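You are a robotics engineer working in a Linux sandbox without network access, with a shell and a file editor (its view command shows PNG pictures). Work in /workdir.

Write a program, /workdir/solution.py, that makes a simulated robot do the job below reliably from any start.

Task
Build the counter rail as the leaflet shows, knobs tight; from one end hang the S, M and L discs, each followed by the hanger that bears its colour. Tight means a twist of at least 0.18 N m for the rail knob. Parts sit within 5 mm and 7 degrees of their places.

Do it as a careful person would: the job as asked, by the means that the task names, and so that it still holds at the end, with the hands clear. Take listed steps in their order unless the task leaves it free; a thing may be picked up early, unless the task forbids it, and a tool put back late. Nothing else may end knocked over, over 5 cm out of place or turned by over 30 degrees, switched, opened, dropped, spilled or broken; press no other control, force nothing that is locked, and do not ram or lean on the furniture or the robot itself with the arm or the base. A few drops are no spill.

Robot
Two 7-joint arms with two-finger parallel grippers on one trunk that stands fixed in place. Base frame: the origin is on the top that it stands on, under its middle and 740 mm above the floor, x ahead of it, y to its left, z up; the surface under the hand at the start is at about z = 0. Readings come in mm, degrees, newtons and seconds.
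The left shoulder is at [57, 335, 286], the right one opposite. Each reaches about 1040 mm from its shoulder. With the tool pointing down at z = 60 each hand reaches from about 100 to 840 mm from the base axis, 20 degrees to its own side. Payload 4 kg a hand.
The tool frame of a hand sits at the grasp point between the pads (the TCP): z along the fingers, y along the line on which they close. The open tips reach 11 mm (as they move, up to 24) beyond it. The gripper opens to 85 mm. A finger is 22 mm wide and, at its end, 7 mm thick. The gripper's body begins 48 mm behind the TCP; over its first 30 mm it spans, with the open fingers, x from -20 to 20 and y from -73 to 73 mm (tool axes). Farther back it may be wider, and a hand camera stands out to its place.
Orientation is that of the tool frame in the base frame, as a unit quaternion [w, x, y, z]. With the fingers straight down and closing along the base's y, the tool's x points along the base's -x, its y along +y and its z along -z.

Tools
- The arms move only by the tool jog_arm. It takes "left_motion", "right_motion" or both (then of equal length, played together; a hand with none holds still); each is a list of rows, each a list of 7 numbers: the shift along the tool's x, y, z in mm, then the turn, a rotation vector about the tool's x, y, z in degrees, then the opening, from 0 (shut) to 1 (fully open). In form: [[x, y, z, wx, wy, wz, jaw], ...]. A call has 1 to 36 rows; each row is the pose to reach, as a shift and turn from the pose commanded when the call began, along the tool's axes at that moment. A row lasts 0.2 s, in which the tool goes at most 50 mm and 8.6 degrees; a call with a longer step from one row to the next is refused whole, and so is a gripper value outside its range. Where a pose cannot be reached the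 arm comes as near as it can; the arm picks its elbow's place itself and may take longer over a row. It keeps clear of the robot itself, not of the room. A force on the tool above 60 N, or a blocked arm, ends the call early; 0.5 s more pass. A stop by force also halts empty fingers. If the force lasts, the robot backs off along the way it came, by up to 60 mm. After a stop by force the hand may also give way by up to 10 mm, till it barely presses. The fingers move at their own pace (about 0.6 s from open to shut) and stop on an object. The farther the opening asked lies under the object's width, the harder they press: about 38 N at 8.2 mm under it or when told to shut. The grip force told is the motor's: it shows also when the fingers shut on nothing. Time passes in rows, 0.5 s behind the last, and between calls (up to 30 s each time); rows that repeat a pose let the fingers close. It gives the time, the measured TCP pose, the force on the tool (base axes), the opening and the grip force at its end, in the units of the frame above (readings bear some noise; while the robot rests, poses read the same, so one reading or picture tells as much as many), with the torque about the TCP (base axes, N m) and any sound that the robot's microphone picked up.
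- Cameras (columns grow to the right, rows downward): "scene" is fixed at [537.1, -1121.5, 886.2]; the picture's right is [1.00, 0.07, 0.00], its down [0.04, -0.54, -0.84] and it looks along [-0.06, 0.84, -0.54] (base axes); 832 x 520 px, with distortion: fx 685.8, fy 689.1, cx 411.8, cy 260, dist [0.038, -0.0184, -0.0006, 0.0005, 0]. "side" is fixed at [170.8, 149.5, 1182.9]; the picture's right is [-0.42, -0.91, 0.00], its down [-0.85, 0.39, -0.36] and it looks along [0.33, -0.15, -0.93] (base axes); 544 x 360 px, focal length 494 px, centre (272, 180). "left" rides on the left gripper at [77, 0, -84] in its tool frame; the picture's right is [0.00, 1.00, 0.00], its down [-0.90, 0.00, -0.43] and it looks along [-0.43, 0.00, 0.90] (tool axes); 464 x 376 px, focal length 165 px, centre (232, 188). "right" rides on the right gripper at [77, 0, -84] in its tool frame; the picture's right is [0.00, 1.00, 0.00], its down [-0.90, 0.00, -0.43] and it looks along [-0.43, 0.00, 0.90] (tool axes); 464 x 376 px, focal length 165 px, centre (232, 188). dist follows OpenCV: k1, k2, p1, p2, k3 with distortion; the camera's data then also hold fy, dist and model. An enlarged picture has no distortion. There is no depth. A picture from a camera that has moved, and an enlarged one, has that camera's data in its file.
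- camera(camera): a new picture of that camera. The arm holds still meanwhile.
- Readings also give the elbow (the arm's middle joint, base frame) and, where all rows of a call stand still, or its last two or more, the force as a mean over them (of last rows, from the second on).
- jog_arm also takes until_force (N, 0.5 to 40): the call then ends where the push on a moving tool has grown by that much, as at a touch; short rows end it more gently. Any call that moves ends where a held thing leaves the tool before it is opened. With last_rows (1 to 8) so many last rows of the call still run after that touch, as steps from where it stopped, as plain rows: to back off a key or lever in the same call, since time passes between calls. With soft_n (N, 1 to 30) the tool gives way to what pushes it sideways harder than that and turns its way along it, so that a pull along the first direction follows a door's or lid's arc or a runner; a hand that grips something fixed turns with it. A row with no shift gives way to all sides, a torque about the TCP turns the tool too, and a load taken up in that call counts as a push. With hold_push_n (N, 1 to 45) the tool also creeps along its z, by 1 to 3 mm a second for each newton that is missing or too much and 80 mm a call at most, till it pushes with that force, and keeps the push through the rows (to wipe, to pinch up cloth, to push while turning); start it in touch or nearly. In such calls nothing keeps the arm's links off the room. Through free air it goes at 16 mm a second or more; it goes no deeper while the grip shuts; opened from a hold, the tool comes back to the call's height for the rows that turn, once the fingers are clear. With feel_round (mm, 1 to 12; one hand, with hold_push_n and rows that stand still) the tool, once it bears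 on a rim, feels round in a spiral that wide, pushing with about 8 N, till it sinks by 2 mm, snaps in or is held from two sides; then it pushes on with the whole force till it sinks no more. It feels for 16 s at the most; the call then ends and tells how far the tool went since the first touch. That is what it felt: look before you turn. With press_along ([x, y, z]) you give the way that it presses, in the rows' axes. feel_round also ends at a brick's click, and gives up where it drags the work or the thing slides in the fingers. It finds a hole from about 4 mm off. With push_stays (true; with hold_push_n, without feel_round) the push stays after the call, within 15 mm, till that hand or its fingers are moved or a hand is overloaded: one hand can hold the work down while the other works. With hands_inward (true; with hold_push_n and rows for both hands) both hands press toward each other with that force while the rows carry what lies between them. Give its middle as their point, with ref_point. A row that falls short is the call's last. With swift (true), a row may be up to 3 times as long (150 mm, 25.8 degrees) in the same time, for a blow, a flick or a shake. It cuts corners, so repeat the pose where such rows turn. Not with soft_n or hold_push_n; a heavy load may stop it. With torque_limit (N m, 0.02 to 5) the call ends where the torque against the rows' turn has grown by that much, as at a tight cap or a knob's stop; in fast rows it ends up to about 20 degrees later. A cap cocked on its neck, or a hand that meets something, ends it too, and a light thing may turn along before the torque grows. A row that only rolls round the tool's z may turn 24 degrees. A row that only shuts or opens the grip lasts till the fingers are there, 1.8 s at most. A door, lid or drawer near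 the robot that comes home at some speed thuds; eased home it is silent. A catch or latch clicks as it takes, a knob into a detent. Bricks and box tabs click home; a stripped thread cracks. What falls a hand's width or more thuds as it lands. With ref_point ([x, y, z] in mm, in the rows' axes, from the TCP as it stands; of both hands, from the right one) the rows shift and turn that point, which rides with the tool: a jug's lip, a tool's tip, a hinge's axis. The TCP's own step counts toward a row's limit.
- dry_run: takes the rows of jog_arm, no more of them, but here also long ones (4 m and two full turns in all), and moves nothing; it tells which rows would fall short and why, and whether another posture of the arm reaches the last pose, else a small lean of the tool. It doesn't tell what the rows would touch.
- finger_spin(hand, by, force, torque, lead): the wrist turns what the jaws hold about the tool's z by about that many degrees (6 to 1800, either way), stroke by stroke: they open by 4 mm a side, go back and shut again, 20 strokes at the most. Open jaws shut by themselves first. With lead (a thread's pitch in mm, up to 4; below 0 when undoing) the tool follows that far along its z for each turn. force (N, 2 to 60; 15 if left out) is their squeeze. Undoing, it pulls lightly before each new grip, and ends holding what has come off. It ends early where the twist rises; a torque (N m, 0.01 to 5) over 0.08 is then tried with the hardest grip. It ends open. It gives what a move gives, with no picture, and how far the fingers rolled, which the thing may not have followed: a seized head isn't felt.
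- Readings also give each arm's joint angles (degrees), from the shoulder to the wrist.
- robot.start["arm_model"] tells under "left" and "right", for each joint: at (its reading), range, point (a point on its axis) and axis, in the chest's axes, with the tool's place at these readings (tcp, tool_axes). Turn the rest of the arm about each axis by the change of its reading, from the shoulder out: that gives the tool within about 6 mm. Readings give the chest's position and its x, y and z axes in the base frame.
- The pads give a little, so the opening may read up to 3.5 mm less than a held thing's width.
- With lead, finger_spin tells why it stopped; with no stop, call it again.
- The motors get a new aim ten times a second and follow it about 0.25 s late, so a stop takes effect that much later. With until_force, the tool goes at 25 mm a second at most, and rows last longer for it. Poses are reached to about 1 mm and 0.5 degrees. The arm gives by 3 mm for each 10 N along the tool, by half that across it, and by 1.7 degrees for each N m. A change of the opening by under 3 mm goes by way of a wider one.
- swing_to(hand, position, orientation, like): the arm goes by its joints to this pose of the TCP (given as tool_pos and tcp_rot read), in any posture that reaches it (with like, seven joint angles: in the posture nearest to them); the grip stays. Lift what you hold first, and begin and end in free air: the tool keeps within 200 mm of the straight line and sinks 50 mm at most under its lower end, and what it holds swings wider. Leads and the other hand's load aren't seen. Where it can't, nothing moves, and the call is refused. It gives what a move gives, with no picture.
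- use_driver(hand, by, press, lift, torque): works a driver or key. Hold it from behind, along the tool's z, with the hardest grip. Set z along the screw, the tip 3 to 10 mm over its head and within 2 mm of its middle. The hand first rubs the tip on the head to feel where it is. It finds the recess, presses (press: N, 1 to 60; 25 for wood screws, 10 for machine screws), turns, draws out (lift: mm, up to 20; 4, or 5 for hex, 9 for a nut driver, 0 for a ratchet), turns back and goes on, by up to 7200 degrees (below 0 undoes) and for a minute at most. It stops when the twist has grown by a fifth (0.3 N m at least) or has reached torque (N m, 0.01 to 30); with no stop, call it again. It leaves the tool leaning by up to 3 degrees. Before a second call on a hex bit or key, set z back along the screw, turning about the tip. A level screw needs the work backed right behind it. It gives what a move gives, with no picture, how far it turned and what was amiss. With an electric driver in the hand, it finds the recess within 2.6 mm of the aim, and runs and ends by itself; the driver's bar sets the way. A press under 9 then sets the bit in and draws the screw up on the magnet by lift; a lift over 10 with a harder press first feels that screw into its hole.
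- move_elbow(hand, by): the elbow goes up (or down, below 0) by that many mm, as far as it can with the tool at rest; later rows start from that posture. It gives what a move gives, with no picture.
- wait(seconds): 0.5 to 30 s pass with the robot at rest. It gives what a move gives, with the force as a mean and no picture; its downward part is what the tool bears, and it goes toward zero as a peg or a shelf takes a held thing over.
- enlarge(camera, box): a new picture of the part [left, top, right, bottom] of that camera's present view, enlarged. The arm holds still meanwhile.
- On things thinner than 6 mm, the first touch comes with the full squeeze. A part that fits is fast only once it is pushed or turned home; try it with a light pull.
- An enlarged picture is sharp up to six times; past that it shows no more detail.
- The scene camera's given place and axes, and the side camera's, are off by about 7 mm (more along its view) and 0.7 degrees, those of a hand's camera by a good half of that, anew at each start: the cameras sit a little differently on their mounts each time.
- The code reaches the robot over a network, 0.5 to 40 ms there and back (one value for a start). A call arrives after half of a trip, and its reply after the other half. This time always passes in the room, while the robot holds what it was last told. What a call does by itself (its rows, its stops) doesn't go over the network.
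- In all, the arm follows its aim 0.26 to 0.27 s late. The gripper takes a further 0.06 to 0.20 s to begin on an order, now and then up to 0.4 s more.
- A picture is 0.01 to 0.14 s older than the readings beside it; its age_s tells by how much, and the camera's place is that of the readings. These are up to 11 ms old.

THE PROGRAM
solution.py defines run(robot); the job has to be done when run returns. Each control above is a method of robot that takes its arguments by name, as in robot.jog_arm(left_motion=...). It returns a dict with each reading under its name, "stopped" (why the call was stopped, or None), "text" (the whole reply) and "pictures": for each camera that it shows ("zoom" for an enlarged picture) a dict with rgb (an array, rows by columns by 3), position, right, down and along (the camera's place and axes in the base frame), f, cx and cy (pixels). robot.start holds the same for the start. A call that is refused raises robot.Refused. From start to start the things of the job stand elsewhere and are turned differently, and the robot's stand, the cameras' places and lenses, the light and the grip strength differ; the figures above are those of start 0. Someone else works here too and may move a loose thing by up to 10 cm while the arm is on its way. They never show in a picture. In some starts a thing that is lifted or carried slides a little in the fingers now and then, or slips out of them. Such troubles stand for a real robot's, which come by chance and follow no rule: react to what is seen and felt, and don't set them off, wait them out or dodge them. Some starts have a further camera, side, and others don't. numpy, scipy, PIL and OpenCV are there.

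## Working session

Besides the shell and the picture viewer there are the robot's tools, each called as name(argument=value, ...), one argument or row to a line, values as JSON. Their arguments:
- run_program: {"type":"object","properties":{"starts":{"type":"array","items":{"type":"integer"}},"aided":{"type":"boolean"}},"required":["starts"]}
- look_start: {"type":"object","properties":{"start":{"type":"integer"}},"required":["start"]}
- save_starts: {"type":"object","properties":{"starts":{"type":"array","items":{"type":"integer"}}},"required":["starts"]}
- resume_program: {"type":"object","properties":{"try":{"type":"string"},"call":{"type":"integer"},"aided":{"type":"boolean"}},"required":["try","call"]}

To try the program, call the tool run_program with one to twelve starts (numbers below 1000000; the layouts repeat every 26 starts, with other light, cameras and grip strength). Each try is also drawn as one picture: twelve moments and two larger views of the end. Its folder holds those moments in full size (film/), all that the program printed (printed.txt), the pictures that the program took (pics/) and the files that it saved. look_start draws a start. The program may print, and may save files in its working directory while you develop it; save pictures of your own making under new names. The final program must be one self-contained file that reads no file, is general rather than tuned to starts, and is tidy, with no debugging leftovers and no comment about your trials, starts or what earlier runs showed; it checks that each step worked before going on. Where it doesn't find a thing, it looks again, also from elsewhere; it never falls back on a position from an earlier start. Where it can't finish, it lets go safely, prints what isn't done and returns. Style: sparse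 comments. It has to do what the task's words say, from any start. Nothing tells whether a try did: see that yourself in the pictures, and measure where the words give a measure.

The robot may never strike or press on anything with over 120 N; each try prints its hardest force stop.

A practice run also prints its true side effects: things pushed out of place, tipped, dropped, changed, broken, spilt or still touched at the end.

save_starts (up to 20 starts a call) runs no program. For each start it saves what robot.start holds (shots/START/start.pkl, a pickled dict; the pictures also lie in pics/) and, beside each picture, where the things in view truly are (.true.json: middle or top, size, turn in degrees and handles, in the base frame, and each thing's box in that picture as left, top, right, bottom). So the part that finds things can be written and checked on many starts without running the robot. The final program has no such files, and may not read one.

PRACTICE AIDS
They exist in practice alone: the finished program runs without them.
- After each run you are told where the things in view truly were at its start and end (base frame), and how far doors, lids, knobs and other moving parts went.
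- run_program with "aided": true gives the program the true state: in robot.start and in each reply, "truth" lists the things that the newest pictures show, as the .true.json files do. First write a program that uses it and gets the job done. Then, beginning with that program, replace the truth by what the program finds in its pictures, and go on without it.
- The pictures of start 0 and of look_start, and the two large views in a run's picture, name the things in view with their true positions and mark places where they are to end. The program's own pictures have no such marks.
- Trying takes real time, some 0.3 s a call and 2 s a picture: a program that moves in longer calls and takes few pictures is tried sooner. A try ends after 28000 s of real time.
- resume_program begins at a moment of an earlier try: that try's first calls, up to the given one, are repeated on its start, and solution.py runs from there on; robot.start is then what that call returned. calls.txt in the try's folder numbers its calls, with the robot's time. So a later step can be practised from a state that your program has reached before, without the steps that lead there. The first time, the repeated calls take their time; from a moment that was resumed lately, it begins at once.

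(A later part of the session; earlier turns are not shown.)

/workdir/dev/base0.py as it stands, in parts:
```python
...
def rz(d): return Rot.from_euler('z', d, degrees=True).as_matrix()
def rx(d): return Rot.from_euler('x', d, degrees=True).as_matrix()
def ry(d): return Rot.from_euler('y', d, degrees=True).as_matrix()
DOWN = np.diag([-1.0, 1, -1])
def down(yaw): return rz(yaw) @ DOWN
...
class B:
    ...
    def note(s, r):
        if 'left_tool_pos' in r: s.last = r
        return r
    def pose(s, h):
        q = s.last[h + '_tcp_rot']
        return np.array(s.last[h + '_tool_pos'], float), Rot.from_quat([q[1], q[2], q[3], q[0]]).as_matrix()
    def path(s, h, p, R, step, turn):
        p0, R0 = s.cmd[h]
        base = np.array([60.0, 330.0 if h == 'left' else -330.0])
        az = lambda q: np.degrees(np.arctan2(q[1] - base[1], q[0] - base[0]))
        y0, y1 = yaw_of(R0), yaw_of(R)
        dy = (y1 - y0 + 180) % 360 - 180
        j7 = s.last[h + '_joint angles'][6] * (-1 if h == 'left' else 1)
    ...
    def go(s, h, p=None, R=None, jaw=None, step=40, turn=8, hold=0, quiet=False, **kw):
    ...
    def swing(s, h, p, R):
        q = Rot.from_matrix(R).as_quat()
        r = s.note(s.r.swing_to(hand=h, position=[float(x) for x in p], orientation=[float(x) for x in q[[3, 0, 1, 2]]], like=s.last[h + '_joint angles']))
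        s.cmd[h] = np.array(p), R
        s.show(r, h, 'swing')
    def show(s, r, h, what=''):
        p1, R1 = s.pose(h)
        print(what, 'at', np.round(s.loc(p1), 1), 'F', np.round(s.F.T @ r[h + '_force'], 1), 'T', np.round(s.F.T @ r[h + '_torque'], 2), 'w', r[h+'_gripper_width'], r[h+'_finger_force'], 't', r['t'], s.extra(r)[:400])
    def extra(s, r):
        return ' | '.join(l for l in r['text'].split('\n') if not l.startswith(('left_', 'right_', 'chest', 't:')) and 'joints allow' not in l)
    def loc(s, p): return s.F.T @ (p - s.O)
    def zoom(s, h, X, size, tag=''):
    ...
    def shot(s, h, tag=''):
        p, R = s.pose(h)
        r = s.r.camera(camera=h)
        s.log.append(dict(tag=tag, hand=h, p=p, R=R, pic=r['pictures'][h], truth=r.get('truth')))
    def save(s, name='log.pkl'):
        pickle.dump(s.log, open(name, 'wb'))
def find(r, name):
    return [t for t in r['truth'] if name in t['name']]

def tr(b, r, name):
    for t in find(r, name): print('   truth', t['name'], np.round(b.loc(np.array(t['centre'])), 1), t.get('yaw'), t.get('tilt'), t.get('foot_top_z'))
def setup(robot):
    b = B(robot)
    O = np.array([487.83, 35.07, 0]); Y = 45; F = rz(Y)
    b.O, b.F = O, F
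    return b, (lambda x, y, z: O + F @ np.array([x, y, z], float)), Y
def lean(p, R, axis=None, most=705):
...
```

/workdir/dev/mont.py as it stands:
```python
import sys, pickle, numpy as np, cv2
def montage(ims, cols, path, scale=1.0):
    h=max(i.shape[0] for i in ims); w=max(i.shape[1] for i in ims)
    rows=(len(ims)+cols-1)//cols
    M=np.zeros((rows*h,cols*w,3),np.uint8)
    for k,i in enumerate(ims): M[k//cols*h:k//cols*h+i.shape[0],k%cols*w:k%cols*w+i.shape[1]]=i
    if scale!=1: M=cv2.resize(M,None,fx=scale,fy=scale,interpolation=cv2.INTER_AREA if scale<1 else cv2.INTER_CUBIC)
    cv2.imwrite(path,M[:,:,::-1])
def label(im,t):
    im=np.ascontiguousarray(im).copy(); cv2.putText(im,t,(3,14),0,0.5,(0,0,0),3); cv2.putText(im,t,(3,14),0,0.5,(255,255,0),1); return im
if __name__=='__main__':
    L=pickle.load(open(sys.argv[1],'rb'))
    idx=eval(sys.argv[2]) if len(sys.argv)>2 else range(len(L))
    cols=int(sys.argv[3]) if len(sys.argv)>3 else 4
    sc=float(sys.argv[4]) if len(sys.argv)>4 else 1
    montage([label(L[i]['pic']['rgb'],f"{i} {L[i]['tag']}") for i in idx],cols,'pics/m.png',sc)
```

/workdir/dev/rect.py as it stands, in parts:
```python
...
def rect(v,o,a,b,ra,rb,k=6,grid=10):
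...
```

resume_program(
  try="012_start0",
  call=118,
  aided=true,
)

```text
start 0: the program ran to its end; ended at 272 s after 63 calls; force stops 0; side effects: none; picture: runs/013_start0/film.png
truly, at the start (base frame, mm): rail upright middle [629.0, 290.0, 117.0], turned 45.0 degrees; rail upright middle [693.0, 354.0, 117.0], turned 45.0 degrees; notched bar middle [580.0, -57.0, 29.0], turned 45.0 degrees; yellow size disc middle [774.0, 293.0, 48.0], turned 45.0 degrees; small child hanger middle [266.0, -215.0, 86.0], turned 45.0 degrees; green size disc middle [697.0, 216.0, 48.0], turned 45.0 degrees; medium child hanger middle [227.0, -254.0, 86.0], turned 45.0 degrees; red size disc middle [735.0, 255.0, 48.0], turned 45.0 degrees; large child hanger middle [304.0, -176.0, 86.0], turned 45.0 degrees; rail knob middle [774.0, 145.0, 25.0], turned 45.0 degrees; rail knob middle [838.0, 209.0, 25.0], turned 45.0 degrees; rail foot middle [488.0, 35.0, 26.0], turned 45.0 degrees; rail board middle [502.0, 21.0, 32.0], turned 45.0 degrees
truly, at the end (base frame, mm): rail upright middle [354.0, -99.0, 121.0], turned 45.0 degrees; rail upright middle [622.0, 170.0, 121.0], turned 45.0 degrees; notched bar middle [488.0, 35.0, 205.0], turned 45.0 degrees; yellow size disc middle [398.0, -55.0, 202.0], turned 45.0 degrees; small child hanger middle [266.0, -215.0, 86.0], turned 45.0 degrees; green size disc middle [470.0, 18.0, 202.0], turned 45.0 degrees; medium child hanger middle [227.0, -254.0, 86.0], turned 45.0 degrees; red size disc middle [541.0, 88.0, 202.0], turned 45.0 degrees; large child hanger middle [305.0, -176.0, 86.0], turned 45.0 degrees; rail knob middle [775.0, 145.0, 25.0], turned 45.0 degrees; rail knob middle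 [735.0, 131.0, 25.0], turned -109.0 degrees; rail foot middle [488.0, 35.0, 26.0], turned 45.0 degrees; rail board middle [502.0, 21.0, 32.0], turned 45.0 degrees; rail leaflet middle [284.0, 209.0, 133.0], turned 48.0 degrees
243.2 
   truth yellow size disc [-127.2   -0.2  202. ] 45.0 0 [165.0, 240.0]
   truth green size disc [-24.7   0.5 202. ] 45.0 0 [165.0, 240.0]
   truth red size disc [330.3 -19.3  48. ] 45.0 0 [11.0, 86.0]
go l [280.  60. 320.] err [-2.5 -2.7  1.3] [ 0.    0.   -0.18] F [-0.1 -0.3  0.1] w 20.9 0.1 T [0.01 0.04 0.01] t 246.2 
lean 0
go l [330.  -0. 160.] err [-0.3 -0.3  1. ] [ 0.    0.   -0.18] F [ 0.7  0.6 -0.4] w 20.9 0.0 T [ 0.02 -0.01  0.06] t 248.7 
go l [330. -20. 126.] err [-1.9 -1.   0.5] [ 0.    0.   -0.18] F [ 0.2 -0.6 -0.7] w 20.9 0.0 T [ 0.02 -0.01 -0.02] t 249.7 
go l [330. -20.  81.] err [-0.6  0.2  0.2] [ 0.    0.   -0.18] F [-0.3  1.3 -0.4] w 20.9 0.1 T [ 0.02 -0.01 -0.04] t 251.3 
go l [330. -20.  81.] err [-0.3  0.1  0.3] [ 0.04 -0.11 -0.18] F [ 1.1  0.3 -0.2] w 4.0 34.7 T [-0.01 -0.06  0.04] t 253.2 
go l [330. -20. 131.] err [0.2 1.7 1.5] [ 0.    0.   -0.18] F [-0.3 -0.1  0.5] w 4.0 34.1 T [ 0.02  0.01 -0.01] t 255.0 
go l [290.  70. 200.] err [ 0.4 -0.  -0.7] [ 0.    0.   -0.18] F [-0.1 -0.8 -0.5] w 4.0 34.2 T [ 0.01 -0.02 -0.02] t 257.1 
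go l [280.  70. 340.] err [-1.3 -1.4 -1. ] [ 0.    0.   -0.18] F [ 0.6  0.6 -1.6] w 4.0 34.9 T [ 0.05 -0.02 -0.04] t 258.4 
go l [ 75.  -0. 333.] err [-0.3  0.5 -1. ] [ 0.    0.   -0.18] F [ 0.6 -0.2 -0.7] w 4.0 34.4 T [ 0.01 -0.   -0.04] t 260.4 
   truth yellow size disc [-127.2   -0.2  202. ] 45.0 0 [165.0, 240.0]
   truth green size disc [-24.7   0.5 202. ] 45.0 0 [165.0, 240.0]
   truth red size disc [ 74.3   0.5 299. ] 45.0 0 [262.0, 337.0]
go l [ 75.  -0. 291.] err [ 0.8  0.5 -1.3] [ 0.    0.   -0.18] F [0.3 0.3 0.8] w 4.0 34.1 T [-0.01  0.01  0.  ] t 261.8 
go l [ 75.  -0. 229.] err [ 0.6 -0.9 10. ] [ 0.    0.   -0.18] F [0.4 0.4 0.2] w 4.0 34.1 T [ 0.04 -0.01  0.01] t 266.4 stopped in row 20 (left hand): the force on the tool changed by as much as was asked; the commanded pose now lies on the row's line, as far along as the tool got
go l [ 75.  -0. 239.] err [ 0.6 -0.9  0.3] [-0.    0.   -0.18] F [0.6 0.1 0.1] w 16.8 0.2 T [-0.   -0.01  0.05] t 268.0 
go l [ 75.  -0. 333.] err [ 0.  -0.5 -0.3] [ 0.    0.   -0.18] F [0.1 0.4 0.1] w 16.8 0.1 T [-0.01  0.01 -0.03] t 270.1 
   truth yellow size disc [-127.2   -0.2  202. ] 45.0 0 [165.0, 240.0]
   truth green size disc [-24.7   0.5 202. ] 45.0 0 [165.0, 240.0]
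   truth red size disc [ 75.   -0.2 202. ] 45.0 0 [165.0, 240.0]
go l [280.  60. 320.] err [-0.6 -1.1 -1.8] [ 0.02  0.26 -0.13] F [-0.7  0.6 -0.3] w 20.9 0.0 T [-0.01 -0.03  0.02] t 271.9
```

```bash
cd /workdir; head -26 runs/013_start0/printed.txt | cut -c1-330; sed -n 112,122p runs/013_start0/calls.txt; grep -n "stopped in" runs/013_start0/printed.txt | cut -c1-130
```

```text
spin at [191.3   0.  255. ] F [-0.3 -0.4 -0.4] T [-0.01 -0.01  0.02] w 0.1 27.5 t 186.5 fingers rolled: 0.0 | strokes: 0 | stopped: the jaws are shut, and hold nothing
{'stopped': 'the jaws are shut, and hold nothing', 't': 186.5, 'fingers rolled': 0.0, 'strokes': 0, 'pictures': {}}
   truth rail knob [ 280.8 -125.3   25. ] 45.0 0 [11.0, 39.0]
   truth rail knob [ 242.6 -106.9   25. ] -109.0 120 [1.0, 49.0]
go l [190.  -0. 310.] err [ 0.8 -1.3  1.5] [-0.19 -0.12  0.  ] F [-0.4  0.1  0.1] w 42.5 0.0 T [-0.01  0.02  0.  ] t 187.9 
go l [190.  -0. 310.] err [0.7 0.1 0.9] [ 0.26 -0.02 -0.28] F [-1.   0.3  0.5] w 42.5 0.2 T [ 0.01  0.01 -0.01] t 189.0 
swing at [190.   -0.9 309.6] F [-0.5 -0.4 -1. ] T [ 0.01 -0.01  0.  ] w 42.5 0.0 t 189.9 
go l [280.  60. 320.] err [-0.2  1.2 -0.4] [-0.04  0.11 -0.13] F [-0.4 -0.4 -0.8] w 21.6 0.1 T [ 0.01  0.01 -0.01] t 191.0 
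lean 7
go l [385.   0. 160.] err [-2.7 -0.2  0.2] [-0.09  0.04 -0.01] F [ 0.1 -0.8  0. ] w 21.6 0.1 T [0.02 0.01 0.01] t 193.1 
go l [385.  -16.  125.8] err [-2.8 -1.6  1.6] [-0.05 -0.07 -0.01] F [ 0.2  0.9 -0.1] w 21.6 0.2 T [ 0.03  0.03 -0.01] t 194.3 
go l [385.  -16.   80.8] err [-1.1 -0.7  1.1] [-0.2  -0.   -0.01] F [0.1 0.1 0. ] w 21.6 0.1 T [0.01 0.04 0.03] t 195.8 
go l [385.  -16.   80.8] err [-0.6 -0.7  1. ] [-0.11 -0.21  0.  ] F [1.5 0.6 0.8] w 3.8 34.6 T [ 0.04 -0.06  0.03] t 197.8 
go l [385.  -16.  130.8] err [-1.3 -1.2  0.4] [-0.15 -0.11 -0.  ] F [-1.5  0.8  0.3] w 3.8 34.1 T [-0.04  0.    0.  ] t 199.5 
go l [290.  70. 200.] err [ 1.7 -0.7  1.6] [-0.09  0.04 -0.01] F [-0.  -0.8 -1.1] w 3.8 34.3 T [-0.01  0.01  0.04] t 201.7 
go l [280.  70. 340.] err [-2.2  1.   0.1] [-0.2  -0.   -0.01] F [ 1.   0.3 -0.3] w 3.8 34.0 T [-0.02  0.05  0.02] t 203.0 
go l [-125.     4.   332.8] err [3.2 0.8 1.4] [-0.2  -0.   -0.01] F [-0.3  0.7 -0.3] w 3.8 34.0 T [ 0.01 -0.    0.  ] t 206.8 
   truth yellow size disc [-121.6    1.2  301. ] 45.0 0 [264.0, 338.0]
   truth green size disc [275.8 -20.   48. ] 45.0 0 [11.0, 86.0]
   truth red size disc [330.3 -19.3  48. ] 45.0 0 [11.0, 86.0]
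go l [-125.     4.   290.8] err [ 1.  -1.5  0.2] [-0.2  -0.   -0.01] F [ 0.6  0.2 -0.2] w 3.8 34.3 T [-0.01  0.01 -0.01] t 208.1 
go l [-125.     4.   228.8] err [-1.1 -0.7 10.6] [-0.09  0.04 -0.01] F [ 0.3 -0.3  0.1] w 3.8 34.8 T [0.01 0.03 0.03] t 212.6 stopped in row 20 (left hand): the force on the tool changed by as much as was asked; the commanded pose now lies on the row's line, as far along as the tool got
go l [-125.     4.   239.4] err [-1.3 -0.7  0. ] [-0.09  0.04 -0.01] F [ 0.6 -0.3 -0.1] w 16.9 0.4 T [-0.01  0.02  0.03] t 214.2 
go l [-125.     4.   332.8] err [-0.5  0.5  1.3] [-0.2  -0.   -0.01] F [-0.3  0.3  0.4] w 16.9 0.1 T [ 0.01 -0.01  0.02] t 216.3 
   truth yellow size disc [-127.2   -0.2  202. ] 45.0 0 [165.0, 240.0]
   truth green size disc [275.8 -20.   48. ] 45.0 0 [11.0, 86.0]
112 159.4 s enlarge
113 160.8 s jog_arm
114 160.8 s enlarge
115 182.3 s finger_spin
116 182.3 s camera
117 182.4 s enlarge
118 184.4 s finger_spin
119 186.5 s finger_spin
120 186.5 s camera
121 187.9 s jog_arm
122 189.0 s jog_arm
22:go l [-125.     4.   228.8] err [-1.1 -0.7 10.6] [-0.09  0.04 -0.01] F [ 0.3 -0.3  0.1] w 3.8 34.8 T [0.01 0.03 0.03] t 212.6 s
42:go l [-25.  -0. 229.] err [ 0.3  0.4 10. ] [ 0.    0.   -0.18] F [0.3 1.3 0.5] w 3.7 34.6 T [ 0.01 -0.05  0.  ] t 239.5 stopped
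62:go l [ 75.  -0. 229.] err [ 0.6 -0.9 10. ] [ 0.    0.   -0.18] F [0.4 0.4 0.2] w 4.0 34.1 T [ 0.04 -0.01  0.01] t 266.4 stopped
```

View /workdir/runs/013_start0/film.png

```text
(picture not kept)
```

```bash
cd /workdir; cat > dev/e9.py <<'EOF'
def run(robot):
    b, W, Y = setup(robot)
    h = 'left'
    def view(h, xyz, th, tilt):
        b.go(h, W(*xyz), rz(Y + th) @ ry(-tilt) @ DOWN, hold=3)
    tr(b, robot.camera(camera='scene'), 'knob')
    view('left', (300, 0, 250), 90, 0)
    view('left', (270, -140, 130), 90, 15)
    b.zoom(h, W(243, -107, 25), 40, 'fallen')
    view('left', (250, -100, 150), 180, -10)
    b.zoom(h, W(243, -107, 25), 40, 'fallen')
    view('left', (300, 0, 250), 90, 0)
    view('left', (250, 150, 340), 90, 0)
    h = 'right'
    view(h, (-50, -250, 300), 90, 0)
    view(h, (100, -240, 70), 30, 45)
    b.zoom(h, W(280, -125, 25), 40, 'knob')
    view(h, (-50, -250, 300), 90, 0)
    view(h, (-250, -200, 300), 150, 0)
    view(h, (-230, -170, 200), 120, 30)
    b.zoom(h, W(-280, -20, 130), 100, 'hook')
    b.zoom(h, W(-280, -100, 50), 160, 'end')
    view(h, (-280, -20, 330), 180, 0)
    b.zoom(h, W(-280, -20, 130), 100, 'hook')
    b.zoom(h, W(-280, -20, 60), 330, 'all')
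    view(h, (-280, -20, 280), 270, 0)
    b.go(h, W(-280, 0, 220), jaw=0.25, hold=2)
    b.zoom(h, W(-280, -20, 130), 100, 'hook')
    b.go(h, W(-280, 0, 155), step=15, hold=2)
    b.go(h, jaw=0, hold=4)
    b.zoom(h, W(-280, -20, 130), 100, 'held')
    b.go(h, W(-280, 0, 220), step=10)
    b.go(h, W(-280, 0, 420))
    b.shot(h, 'held')
    b.go(h, W(-100, 0, 420))
    h = 'left'
    view(h, (150, 0, 330), 180, 0)
    view(h, (100, 0, 330), 180, 35)
    b.zoom(h, W(-100, -20, 380), 100, 'side')
    b.zoom(h, W(-100, -20, 330), 330, 'side')
    b.zoom(h, W(-100, -120, 300), 120, 'side')
    tr(b, robot.camera(camera=h), 'hanger')
    b.save()
EOF
cat dev/base0.py dev/e9.py > solution.py; tail -1 runs/013_start0/calls.txt
```

```text
181 271.9 s jog_arm
```

resume_program(
  try="013_start0",
  call=181,
  aided=true,
)

```text
start 0: the program ran to its end; ended at 325 s after 35 calls; force stops 0; side effects: hanger large is still touched; picture: runs/014_start0/film.png
truly, at the start (base frame, mm): rail upright middle [629.0, 290.0, 117.0], turned 45.0 degrees; rail upright middle [693.0, 354.0, 117.0], turned 45.0 degrees; notched bar middle [580.0, -57.0, 29.0], turned 45.0 degrees; yellow size disc middle [774.0, 293.0, 48.0], turned 45.0 degrees; small child hanger middle [266.0, -215.0, 86.0], turned 45.0 degrees; green size disc middle [697.0, 216.0, 48.0], turned 45.0 degrees; medium child hanger middle [227.0, -254.0, 86.0], turned 45.0 degrees; red size disc middle [735.0, 255.0, 48.0], turned 45.0 degrees; large child hanger middle [304.0, -176.0, 86.0], turned 45.0 degrees; rail knob middle [774.0, 145.0, 25.0], turned 45.0 degrees; rail knob middle [838.0, 209.0, 25.0], turned 45.0 degrees; rail foot middle [488.0, 35.0, 26.0], turned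 45.0 degrees; rail board middle [502.0, 21.0, 32.0], turned 45.0 degrees
truly, at the end (base frame, mm): rail upright middle [353.0, -99.0, 121.0], turned 45.0 degrees; rail upright middle [622.0, 170.0, 121.0], turned 45.0 degrees; notched bar middle [488.0, 36.0, 205.0], turned 45.0 degrees; yellow size disc middle [401.0, -52.0, 202.0], turned 45.0 degrees; small child hanger middle [266.0, -215.0, 86.0], turned 45.0 degrees; green size disc middle [471.0, 18.0, 202.0], turned 45.0 degrees; medium child hanger middle [227.0, -254.0, 86.0], turned 45.0 degrees; red size disc middle [542.0, 88.0, 202.0], turned 45.0 degrees; large child hanger middle [432.0, -48.0, 350.0], turned 45.0 degrees; rail knob middle [774.0, 145.0, 25.0], turned 45.0 degrees; rail knob middle [735.0, 131.0, 25.0], turned -109.0 degrees; rail leaflet middle [284.0, 209.0, 133.0], turned 48.0 degrees; rail foot middle [488.0, 35.0, 26.0], turned 45.0 degrees; rail board middle [502.0, 21.0, 32.0], turned 45.0 degrees
and 1.0 degrees)
go l [ 250. -100.  150.] err [20.9 97.7 73.8] [-10.13  -0.27   0.26] F [0.9 0.4 0.2] w 84.8 0.1 T [ 0.04 -0.01  0.02] t 278.4 
go l [300.   0. 250.] err [ 19.  115.5  55. ] [-10.1   -0.21   0.16] F [-0.6 -0.2 -0.6] w 84.8 0.1 T [ 0.02 -0.02  0.01] t 282.2 
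go l [250. 150. 340.] err [ 16.9 127.4  28.6] [-10.1   -0.21   0.16] F [0.5 0.2 0.2] w 84.8 0.0 T [-0.01  0.01  0.  ] t 285.1 
go r [ -50. -250.  300.] err [-1.5  0.2 -3. ] [-0.06 -0.15  0.08] F [ 0.6  0.4 -0.5] w 85.2 0.1 T [-0.04  0.02  0.02] t 287.5 
go r [ 100. -240.   70.] err [-0.6  1.6 -0.8] [-0.19  0.03 -0.18] F [ 0.4 -0.6  0. ] w 85.2 0.1 T [ 0.01 -0.04 -0.01] t 291.4 
go r [ -50. -250.  300.] err [-1.9  1.4 -0.6] [-0.15  0.06 -0.03] F [-0.6  0.   0.2] w 85.2 0.0 T [ 0.01  0.03 -0.02] t 295.4 
go r [-250. -200.  300.] err [ 1.4 -1.3 -0.2] [-0.18  0.14 -0.07] F [-0.1 -0.2 -0.1] w 85.2 0.1 T [ 0.01 -0.01 -0.01] t 298.2 
go r [-230. -170.  200.] err [ 0.3  1.  -2. ] [ 0.02 -0.16 -0.02] F [-0.4 -0.6  0.7] w 85.2 0.1 T [-0.03  0.    0.01] t 300.9 
go r [-280.  -20.  330.] err [-0.7  0.7  0.2] [-0.09 -0.21  0.03] F [ 0.1 -0.1 -0.7] w 85.2 0.1 T [-0.01 -0.01 -0.04] t 304.6 
go r [-280.  -20.  280.] err [-0.5  0.   0.5] [-0.04  0.11 -0.18] F [-0.4  0.1  0.5] w 85.2 0.1 T [-0.02 -0.02 -0.05] t 308.2 
go r [-280.   -0.  220.] err [ 0.3 -1.1  0.1] [0.11 0.04 0.08] F [-0.1 -0.2 -0.6] w 21.0 0.1 T [ 0.01  0.01 -0.01] t 309.5 
go r [-280.   -0.  155.] err [ 0.5 -0.3 -0.4] [0.11 0.04 0.08] F [ 0.5 -0.8 -0.5] w 21.0 0.1 T [ 0.03 -0.    0.  ] t 311.5 
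go r [-280.   -0.  155.] err [ 0.5 -0.3 -0.4] [0.11 0.04 0.08] F [-0.7 -0.4 -0.2] w 5.9 36.2 T [-0.02 -0.01 -0.04] t 313.5 
go r [-280.   -0.  220.] err [-1.3 -0.9  0.7] [0.11 0.04 0.08] F [ 0.   0.7 -0.5] w 5.9 36.9 T [ 0.04 -0.    0.  ] t 315.4 
go r [-280.   -0.  420.] err [-1.6 -0.2  0.4] [0.11 0.04 0.08] F [-0.4  0.   0. ] w 5.9 36.2 T [0.01 0.04 0.01] t 317.0 
go r [-100.    0.  420.] err [ 2.4  0.7 -1.5] [-0.04  0.11  0.08] F [-0.3 -0.1 -1.2] w 5.9 37.0 T [0.01 0.01 0.  ] t 318.6 
go l [150.  -0. 330.] err [ 18.9 127.6  53.6] [-9.8  -0.29  0.2 ] F [ 0.8 -0.2  0.3] w 84.8 0.2 T [ 0.04 -0.01 -0.04] t 322.1 
go l [100.   0. 330.] err [ 20.1 128.2  54.3] [-10.09  -0.2    0.2 ] F [ 0.2  0.1 -1.4] w 84.8 0.1 T [0.01 0.01 0.  ] t 324.4 
   truth small child hanger [-333.7  -20.    86. ] 45.0 1 [10.0, 163.0]
   truth medium child hanger [-388.8  -20.    86. ] 45.0 1 [10.0, 163.0]
   truth large child hanger [-98.2 -19.3 350. ] 45.0 0 [273.0, 427.0]
```

```bash
cd /workdir; python3 dev/mont.py runs/014_start0/log.pkl "[0,2,3,4,5,6,7,8,9,10,11,12]" 4 0.9
```

```text
(no output)
```

View /workdir/pics/m.png

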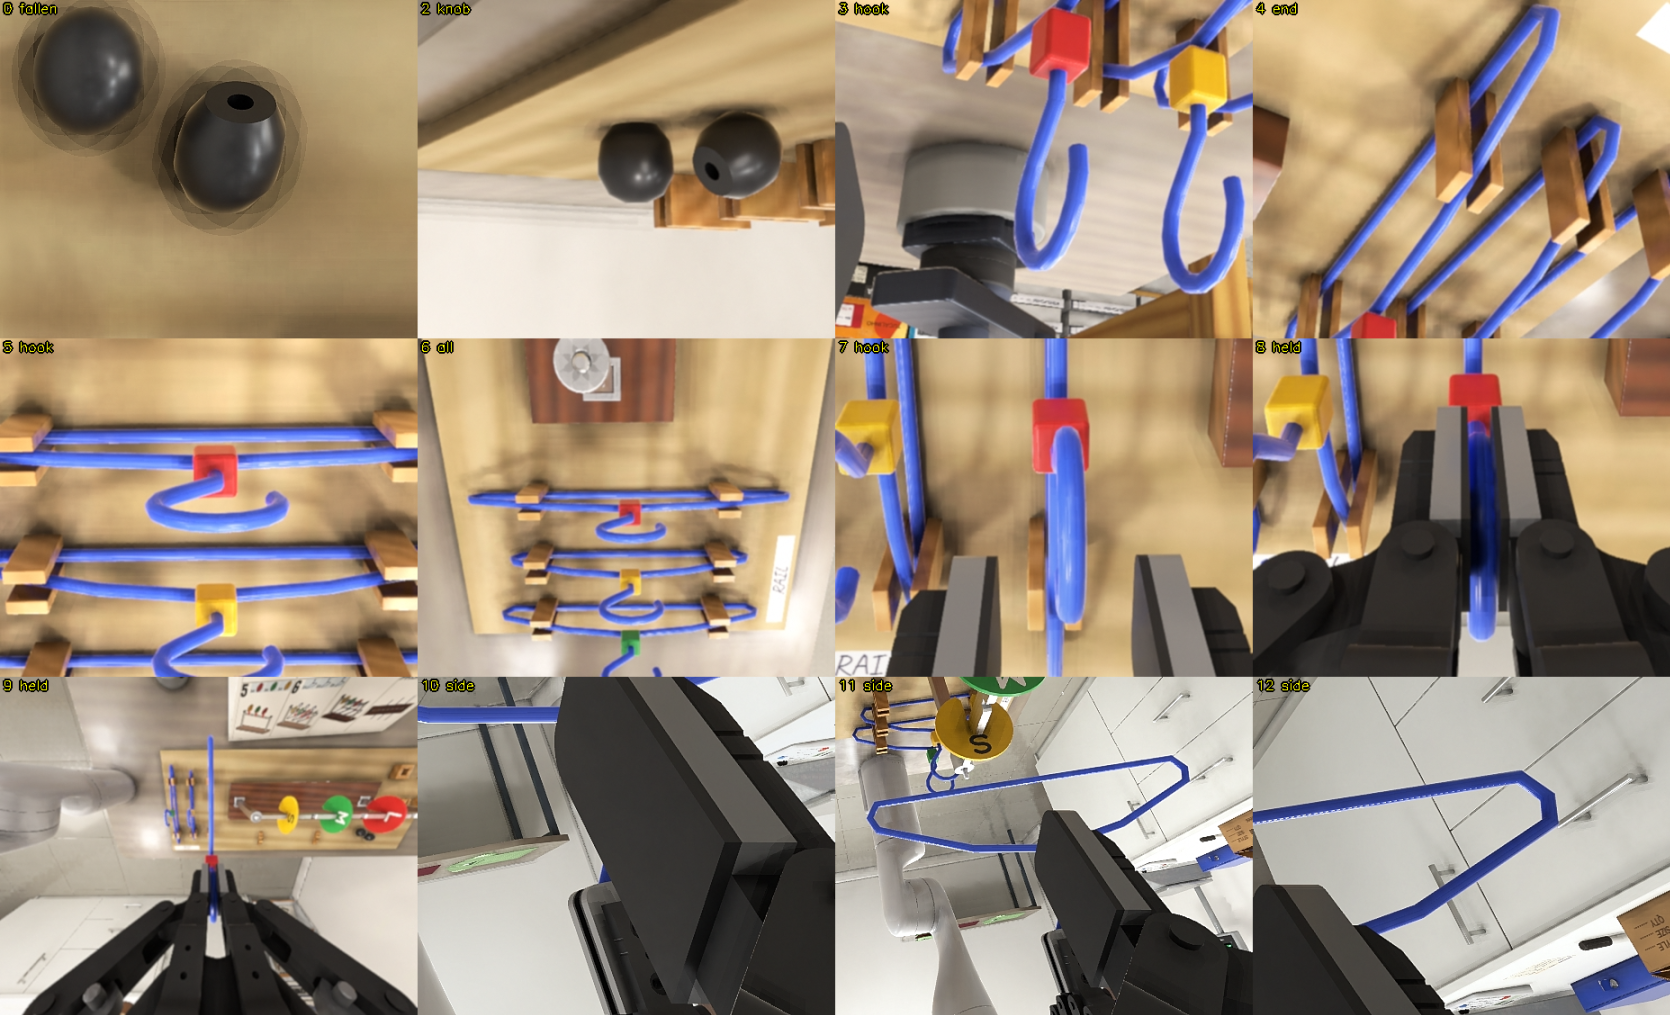

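```bash
cd /workdir; cat > dev/r2.py <<'EOF'
from rect import *
A=pickle.load(open('runs/014_start0/log.pkl','rb'))
v=view(A[2]); d=F.T@(O+F@np.array([280,-125,25])-v.C); print(d)
a=np.cross(d,Z); a/=np.linalg.norm(a)
p=F.T@(A[9]['p']-O); print(p)
h=p+[-0.5,-19.7,-154.6]
ims=[rect(view(A[11]),(h[0],h[1],h[2]),Y,Z,(-150,150),(0,100),5,10)]
ims2=[rect(view(A[3]),(-280,-20,0),Y,Z,(-35,35),(70,170),5),
 rect(v,(280,-125,11),a,Z,(-20,20),(-5,35),12,5),
 rect(view(A[11]),(-121,0,202),Y,Z,(-42,42),(-42,42),6)]
im2=np.zeros((510,1500,3),np.uint8); x=0
for i in ims2: im2[:i.shape[0],x:x+i.shape[1]]=i; x+=i.shape[1]+10
montage([ims[0],im2],1,'pics/m.png')
EOF
python3 dev/r2.py
```

```text
[279.996 174.44  -48.596]
[-281.57   -0.24  420.4 ]
```

View /workdir/pics/m.png

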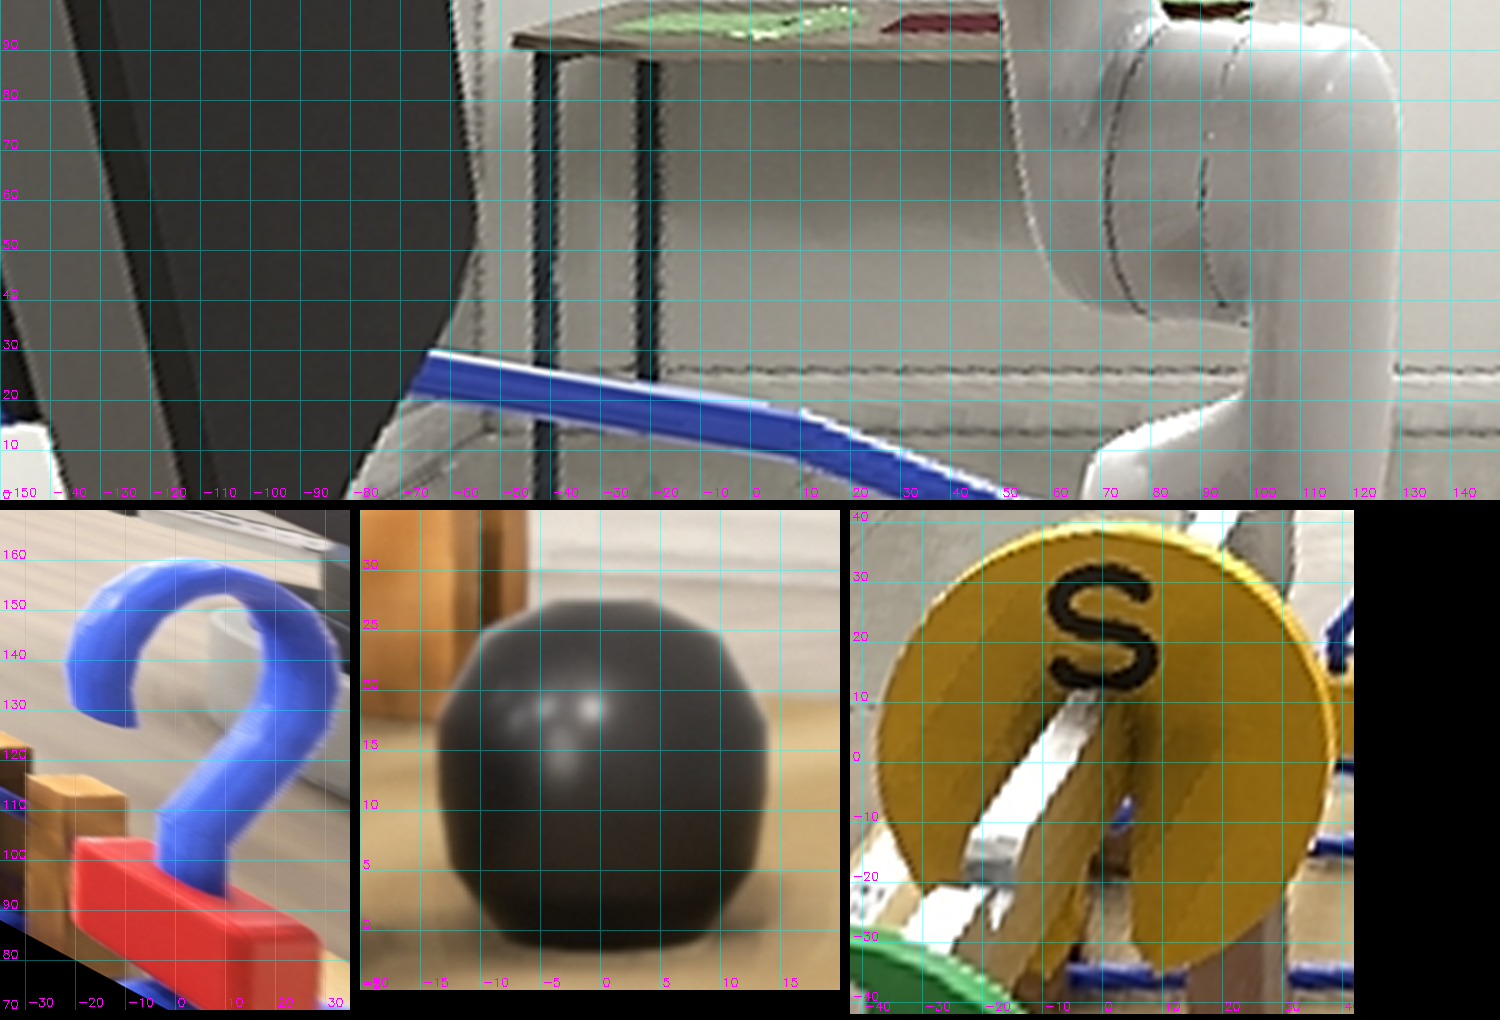

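```bash
cd /workdir; cat > dev/r2.py <<'EOF'
from rect import *
A=pickle.load(open('runs/014_start0/log.pkl','rb'))
B=pickle.load(open('runs/007_start0/log.pkl','rb'))
h=np.array([-98.2,-20,418.5-154.6])
ims=[rect(view(A[11]),h,Y,Z,(-150,150),(0,100),4,10),rect(view(B[14]),(-280,-20,0),Y,Z,(-150,150),(0,130),4,10)]
montage(ims,1,'pics/m.png')
EOF
python3 dev/r2.py
```

```text
(no output)
```

View /workdir/pics/m.png

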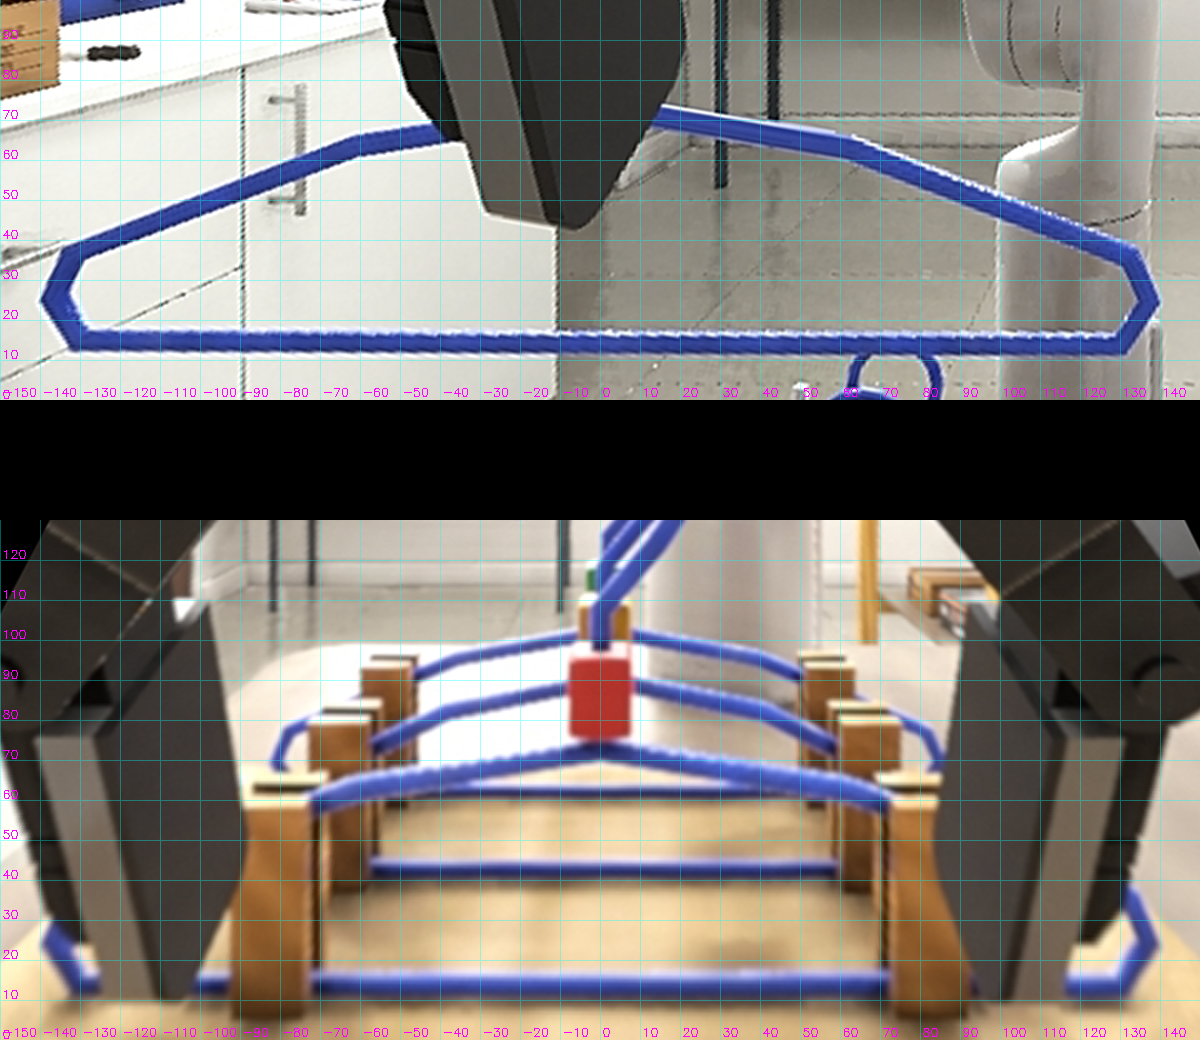

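```bash
cd /workdir; python3 - <<'EOF'
s=open('dev/base0.py').read()
s=s.replace("        if 'left_tool_pos' in r: s.last = r\n","""        if 'left_tool_pos' in r: s.last = r
        if getattr(s, 'watch', None):
            h, name = s.watch; p, R = s.pose(h)
            c = [t for t in r.get('truth', []) if name in t['name']]
            if c:
                t = min(c, key=lambda t: np.linalg.norm(np.array(t['centre']) - p))
                rel = R.T @ (np.array(t['centre']) - p)
                if s.rel is None: s.rel = rel
                elif np.linalg.norm(rel - s.rel) > 1.8:
                    print('!!! SHIFT', name, 't', r['t'], np.round(rel - s.rel, 1), 'yaw', t.get('yaw'), 'tilt', t.get('tilt'), 'at', np.round(s.loc(np.array(t['centre']))), 'w', r[h + '_gripper_width'], s.extra(r)); s.rel = rel
""")
s=s.replace("    O = np.array([487.83, 35.07, 0]); Y = 45; F = rz(Y)","    f = find(robot.start, 'notched bar')[0]['centre']\n    O = np.array([487.83, 35.07, 0]) if f[0] > 560 else np.array([452.6, -0.2, 0]); Y = 45; F = rz(Y)")
open('dev/base0.py','w').write(s)
EOF
cat > dev/e10.py <<'EOF'
def run(robot):
    b, W, Y = setup(robot)
    L, Rr = 'left', 'right'
    start = {}
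    def go(*a, **k): return b.go(*a, quiet='until_force' not in k and 'hold_push_n' not in k, **k)
    def grab(h, name):
        go(h, jaw=0, hold=4); b.rel = None; b.watch = h, name; b.note(robot.camera(camera=h)); print(name, 'width', b.last[h + '_gripper_width'], b.last[h + '_finger_force'], 't', b.last['t'])
    def free(h, jaw):
        b.watch = None; go(h, jaw=jaw, hold=3)
    def true(h, name, near):
        c = [np.array(t['centre']) for t in find(robot.camera(camera=h), name)]
        if not c: print('!!! unseen', name); return near
        c = min(c, key=lambda c: np.linalg.norm(c - near))
        if np.linalg.norm(c - near) > 3: print('!!! MOVED', name, np.round(b.loc(near)), np.round(b.loc(c)), 't', b.last['t'])
        return c if np.linalg.norm(c - near) > 1.5 else near
    R = down(Y + 90)
    go(Rr, W(-250, -300, 350), R)
    h = L
    for ux, sx in ((280, -190), (370, 190)):
        go(h, W(ux, 80, 290), R, jaw=0.5)
        c = true(h, 'upright', W(ux, 80, 117))
        go(h, c + [0, 0, 68], R, step=20, hold=2)
        grab(h, 'upright')
        go(h, c + [0, 0, 108], R, step=8)
        go(h, c + [0, 0, 173], R)
        go(h, W(sx, 0, 290), R)
        go(h, W(sx, 0, 221), R, hold=2)
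        go(h, W(sx, 0, 180), R, step=3, until_force=12)
        free(h, 0.45)
        go(h, W(sx, 0, 290), R, step=20)
    R = down(Y + 180)
    go(h, W(0, -130, 290), R, jaw=0.4)
    go(h, W(0, -130, 100), R, hold=1)
    c = true(h, 'notched bar', W(0, -130, 29))
    go(h, c + [0, 0, 13], R, step=15, hold=2)
    grab(h, 'notched bar')
    go(h, c + [0, 0, 40], R, step=8)
    go(h, W(0, -130, 270), R)
    go(h, W(0, 0, 270), R)
    go(h, W(0, 0, 254), R, hold=3)
    go(h, W(0, 0, 214), R, step=2, until_force=4)
    free(h, 0.3)
    go(h, W(0, 0, 300), R, step=20)
    R = down(Y + 90)
    for kx, sx in ((280, -190), (370, 190)):
        go(h, W(170, -125, 290), R, jaw=0.55)
        Q = lean(W(kx, -125, 100), R)
        go(h, W(kx, -125, 130), Q, hold=1)
        c = true(h, 'knob', W(kx, -125, 25))
        Q = lean(c + [0, 0, 75], R)
        go(h, c - 70 * Q[:, 2], Q, hold=1)
        c = true(h, 'knob', c)
        go(h, c - 16 * Q[:, 2], Q, step=15, hold=2)
        grab(h, 'knob')
        go(h, c - 16 * Q[:, 2] + [0, 0, 80], Q)
        c = W(170, -115, 25)
        go(h, c - 16 * Q[:, 2] + [0, 0, 80], Q)
        go(h, c - 16 * Q[:, 2] + [0, 0, 5], Q, hold=1)
        go(h, c - 16 * Q[:, 2] + [0, 0, -4], Q, step=1.5, until_force=3)
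        free(h, 0.55)
        go(h, c + [0, 0, 60], R, step=15, hold=1)
        c = true(h, 'knob', c)
        go(h, c + [0, 0, 14], R, step=15, hold=2)
        grab(h, 'knob')
        go(h, W(170, -115, 290), R)
        S = down(Y + (270 if sx < 0 else 270))
        go(h, W(sx, 0, 290), S, hold=2)
        b.zoom(h, W(sx, 0, 276), 50, 'knobheld')
        off = S @ b.rel; print('off', b.rel)
        go(h, W(sx, 0, 244) - off, S, hold=2)
        go(h, W(sx, 0, 228) - off, S, step=1.5, until_force=4)
        print('knob centre z', b.pose(h)[0][2] + off[2])
        p, _ = b.cmd[h]
        rows = [[0, 0, 0, 0, 0, 10.0 * k, 0] for k in range(1, 28)]
        r = b.note(robot.jog_arm(left_motion=rows, hold_push_n=4, ref_point=[float(x) for x in b.rel], torque_limit=0.15))
        b.show(r, h, 'turned'); b.cmd[h] = b.pose(h)
        r = go(h, b.cmd[h][0] + [0, 0, 4], step=0.7, until_force=5)
        if not r['stopped']: print('!!! NOT CAUGHT')
        go(h, b.cmd[h][0] - [0, 0, 1])
        b.watch = None
        for k in range(5):
            r = b.note(robot.finger_spin(hand=h, by=1800, lead=1.0, force=20, torque=0.28))
            b.show(r, h, 'spin')
            if r['stopped'] or len(b.extra(r)) > 50: break
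        tr(b, robot.camera(camera=h), 'knob')
        b.cmd[h] = b.pose(h); b.jaw[h] = 0.5
        go(h, W(sx, 0, 300), step=15)
        go(h, W(sx, 0, 300), R)
        b.swing(h, W(sx, 0, 300), R)
    for dx, nx, col in ((385, -125, 'yellow'), (275, -25, 'green'), (330, 75, 'red')):
        go(h, W(280, 60, 320), R, jaw=0.25)
        Q = lean(W(dx, -20, 130), R, b.F @ [-1, 0, 0])
        go(h, W(dx, 0, 160), Q, hold=1)
        c = true(h, col, W(dx, -20, 48))
        g = c - 33 * Q[:, 2]
        go(h, g + [0, 0, 45], Q, hold=1)
        go(h, g, Q, step=15, hold=2)
        grab(h, col)
        go(h, g + [0, 0, 50], Q, step=10)
        go(h, W(290, 70, 200), Q)
        go(h, W(280, 70, 340), Q)
        g = g - c
        go(h, W(nx, 0, 300) + g, Q)
        go(h, W(nx, 0, 258) + g, Q, hold=2)
        go(h, W(nx, 0, 196) + g, Q, step=3, until_force=4)
        free(h, 0.2)
        go(h, W(nx, 0, 300) + g, Q, step=15)
    go(h, W(300, 200, 350), R)
    h = Rr
    R = down(Y + 270)
    for hx, nx, name in ((-335, -75, 'small'), (-390, 25, 'medium'), (-280, 125, 'large')):
        go(h, W(hx, 1, 350), R, jaw=0.25)
        go(h, W(hx, 1, 220), R, hold=1)
        c = true(h, name, W(hx, -20, 86))
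        g = c + b.F @ [0, 21, 74.5]
        go(h, g, R, step=15, hold=2)
        grab(h, name)
        go(h, g + [0, 0, 70], R, step=10)
        go(h, g + [0, 0, 280], R)
        def hook(y, z, a, **k):
            T = b.F @ rx(a)
            return go(h, W(nx, y, z) + T @ [0, 21, 22], T @ b.F.T @ R, **k)
        hook(68, 440, 40)
        hook(68, 373, 40); hook(44, 323, 40, step=20); hook(17.5, 276, 35, step=15, hold=1)
        hook(3.8, 246, 30, step=4, until_force=4); hook(-1, 223.8, 25, step=3, until_force=4); hook(0, 209, 12, step=3, turn=2, until_force=4); hook(0, 205, 0, turn=2, until_force=4)
        hook(0, 186, 0, step=1.5, until_force=3)
        free(h, 0.17)
        go(h, b.cmd[h][0] + b.F @ [0, 10, 40], step=10)
        go(h, W(nx, 30, 350), R)
    go(h, W(-250, -300, 350), R)
    b.note(robot.wait(seconds=3))
    for t in robot.camera(camera=h)['truth']: print('   end', t['name'], np.round(b.loc(np.array(t['centre'])), 1), t.get('yaw'), t.get('tilt'))
    b.save()
EOF
cat dev/base0.py dev/e10.py > solution.py
```

```text
(no output)
```

run_program(
  starts=[0],
  aided=true,
)

```text
start 0: the program crashed; ended at 114 s after 65 calls; force stops 0; side effects: none; picture: runs/015_start0/film.png
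truly, at the start (base frame, mm): rail upright middle [629.0, 290.0, 117.0], turned 45.0 degrees; rail upright middle [693.0, 354.0, 117.0], turned 45.0 degrees; notched bar middle [580.0, -57.0, 29.0], turned 45.0 degrees; yellow size disc middle [774.0, 293.0, 48.0], turned 45.0 degrees; small child hanger middle [266.0, -215.0, 86.0], turned 45.0 degrees; green size disc middle [697.0, 216.0, 48.0], turned 45.0 degrees; medium child hanger middle [227.0, -254.0, 86.0], turned 45.0 degrees; red size disc middle [735.0, 255.0, 48.0], turned 45.0 degrees; large child hanger middle [304.0, -176.0, 86.0], turned 45.0 degrees; rail knob middle [774.0, 145.0, 25.0], turned 45.0 degrees; rail knob middle [838.0, 209.0, 25.0], turned 45.0 degrees; rail foot middle [488.0, 35.0, 26.0], turned 45.0 degrees; rail board middle [502.0, 21.0, 32.0], turned 45.0 degrees
truly, at the end (base frame, mm): rail upright middle [354.0, -99.0, 121.0], turned 45.0 degrees; rail upright middle [622.0, 170.0, 121.0], turned 45.0 degrees; notched bar middle [489.0, 35.0, 205.0], turned 45.0 degrees; yellow size disc middle [774.0, 293.0, 48.0], turned 45.0 degrees; small child hanger middle [266.0, -215.0, 86.0], turned 45.0 degrees; green size disc middle [696.0, 216.0, 48.0], turned 45.0 degrees; medium child hanger middle [227.0, -254.0, 86.0], turned 45.0 degrees; red size disc middle [735.0, 255.0, 48.0], turned 45.0 degrees; large child hanger middle [305.0, -176.0, 86.0], turned 45.0 degrees; rail knob middle [774.0, 145.0, 25.0], turned 45.0 degrees; rail knob middle [838.0, 209.0, 25.0], turned 45.0 degrees; rail foot middle [488.0, 35.0, 26.0], turned 45.0 degrees
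r width 8.0 37.7 t 63.7
go l [  0.   0. 214.] err [ 0.3 -0.8  4.7] [ 0.04  0.11 -0.08] F [-0.1  0.5 -2.6] w 8.0 38.0 T [-0.01 -0.01 -0.03] t 74.5 stopped in row 20 (left hand): the force on the tool changed by as much as was asked; the commanded pose now lies on the row's line, as far along as the tool got
lean 9
lean 9
knob width 0.0 30.5 t 87.4
!!! SHIFT knob t 88.3 [-12.1   8.6  78. ] yaw 45.0 tilt 0 at [ 280. -125.   25.] w 0.0 
!!! SHIFT knob t 89.5 [  11.7 -109.     9.9] yaw 45.0 tilt 0 at [ 280. -125.   25.] w 0.0 
!!! SHIFT knob t 90.7 [  9.5  -7.  -74.1] yaw 45.0 tilt 0 at [ 280. -125.   25.] w 0.0 
!!! SHIFT knob t 92.6 [ 0.5 -1.7 -8.6] yaw 45.0 tilt 0 at [ 280. -125.   25.] w 0.0 
go l [ 168.7 -112.8   36.8] err [-25.1  15.    1.4] [-0.01  0.08 11.65] F [0.4 0.3 0.1] w 0.0 30.5 T [0.01 0.05 0.02] t 92.6 
!!! MOVED knob [ 170. -115.   25.] [ 280. -125.   25.] t 95.9
knob width 0.2 27.6 t 100.5
!!! SHIFT knob t 103.2 [  10.2 -108.2  252.9] yaw 45.0 tilt 0 at [ 280. -125.   25.] w 0.2 
!!! SHIFT knob t 108.0 [-324.9  520.6   -3.2] yaw 45.0 tilt 0 at [ 280. -125.   25.] w 0.2 
!!! SHIFT knob t 110.1 [102.4  87.4   2.6] yaw 45.0 tilt 0 at [ 280. -125.   25.] w 0.2 
off [-170.33419488  483.59616529  266.56151442]
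!!! SHIFT knob t 111.3 [-32.7  93.   43.4] yaw 45.0 tilt 0 at [ 280. -125.   25.] w 0.2 left hand out of reach, approached as far as the arm can: row 3 (row 3: the arm would meet the other arm; short by 13.0 mm and 0.0 degrees)
!!! SHIFT knob t 114.0 [ -0.    0.6 -16.2] yaw 45.0 tilt 0 at [ 280. -125.   25.] w 0.2 
go l [-673.6  170.3  494.6] err [ 346.1 -215.8 -177.8] [ 0.09 -0.21 11.9 ] F [1.1 0.2 0. ] w 0.2 27.4 T [ 0.    0.01 -0.01] t 114.0 
knob centre z 50.23848557812397
Traceback (most recent call last):
  File "solution.py", line 200, in run
    r = b.note(robot.jog_arm(left_motion=rows, hold_push_n=4, ref_point=[float(x) for x in b.rel], torque_limit=0.15))
               ~~~~~~~~~~~~~^^^^^^^^^^^^^^^^^^^^^^^^^^^^^^^^^^^^^^^^^^^^^^^^^^^^^^^^^^^^^^^^^^^^^^^^^^^^^^^^^^^^^^^^^
Refused: row 1 steps farther than a row can; nothing moved
```

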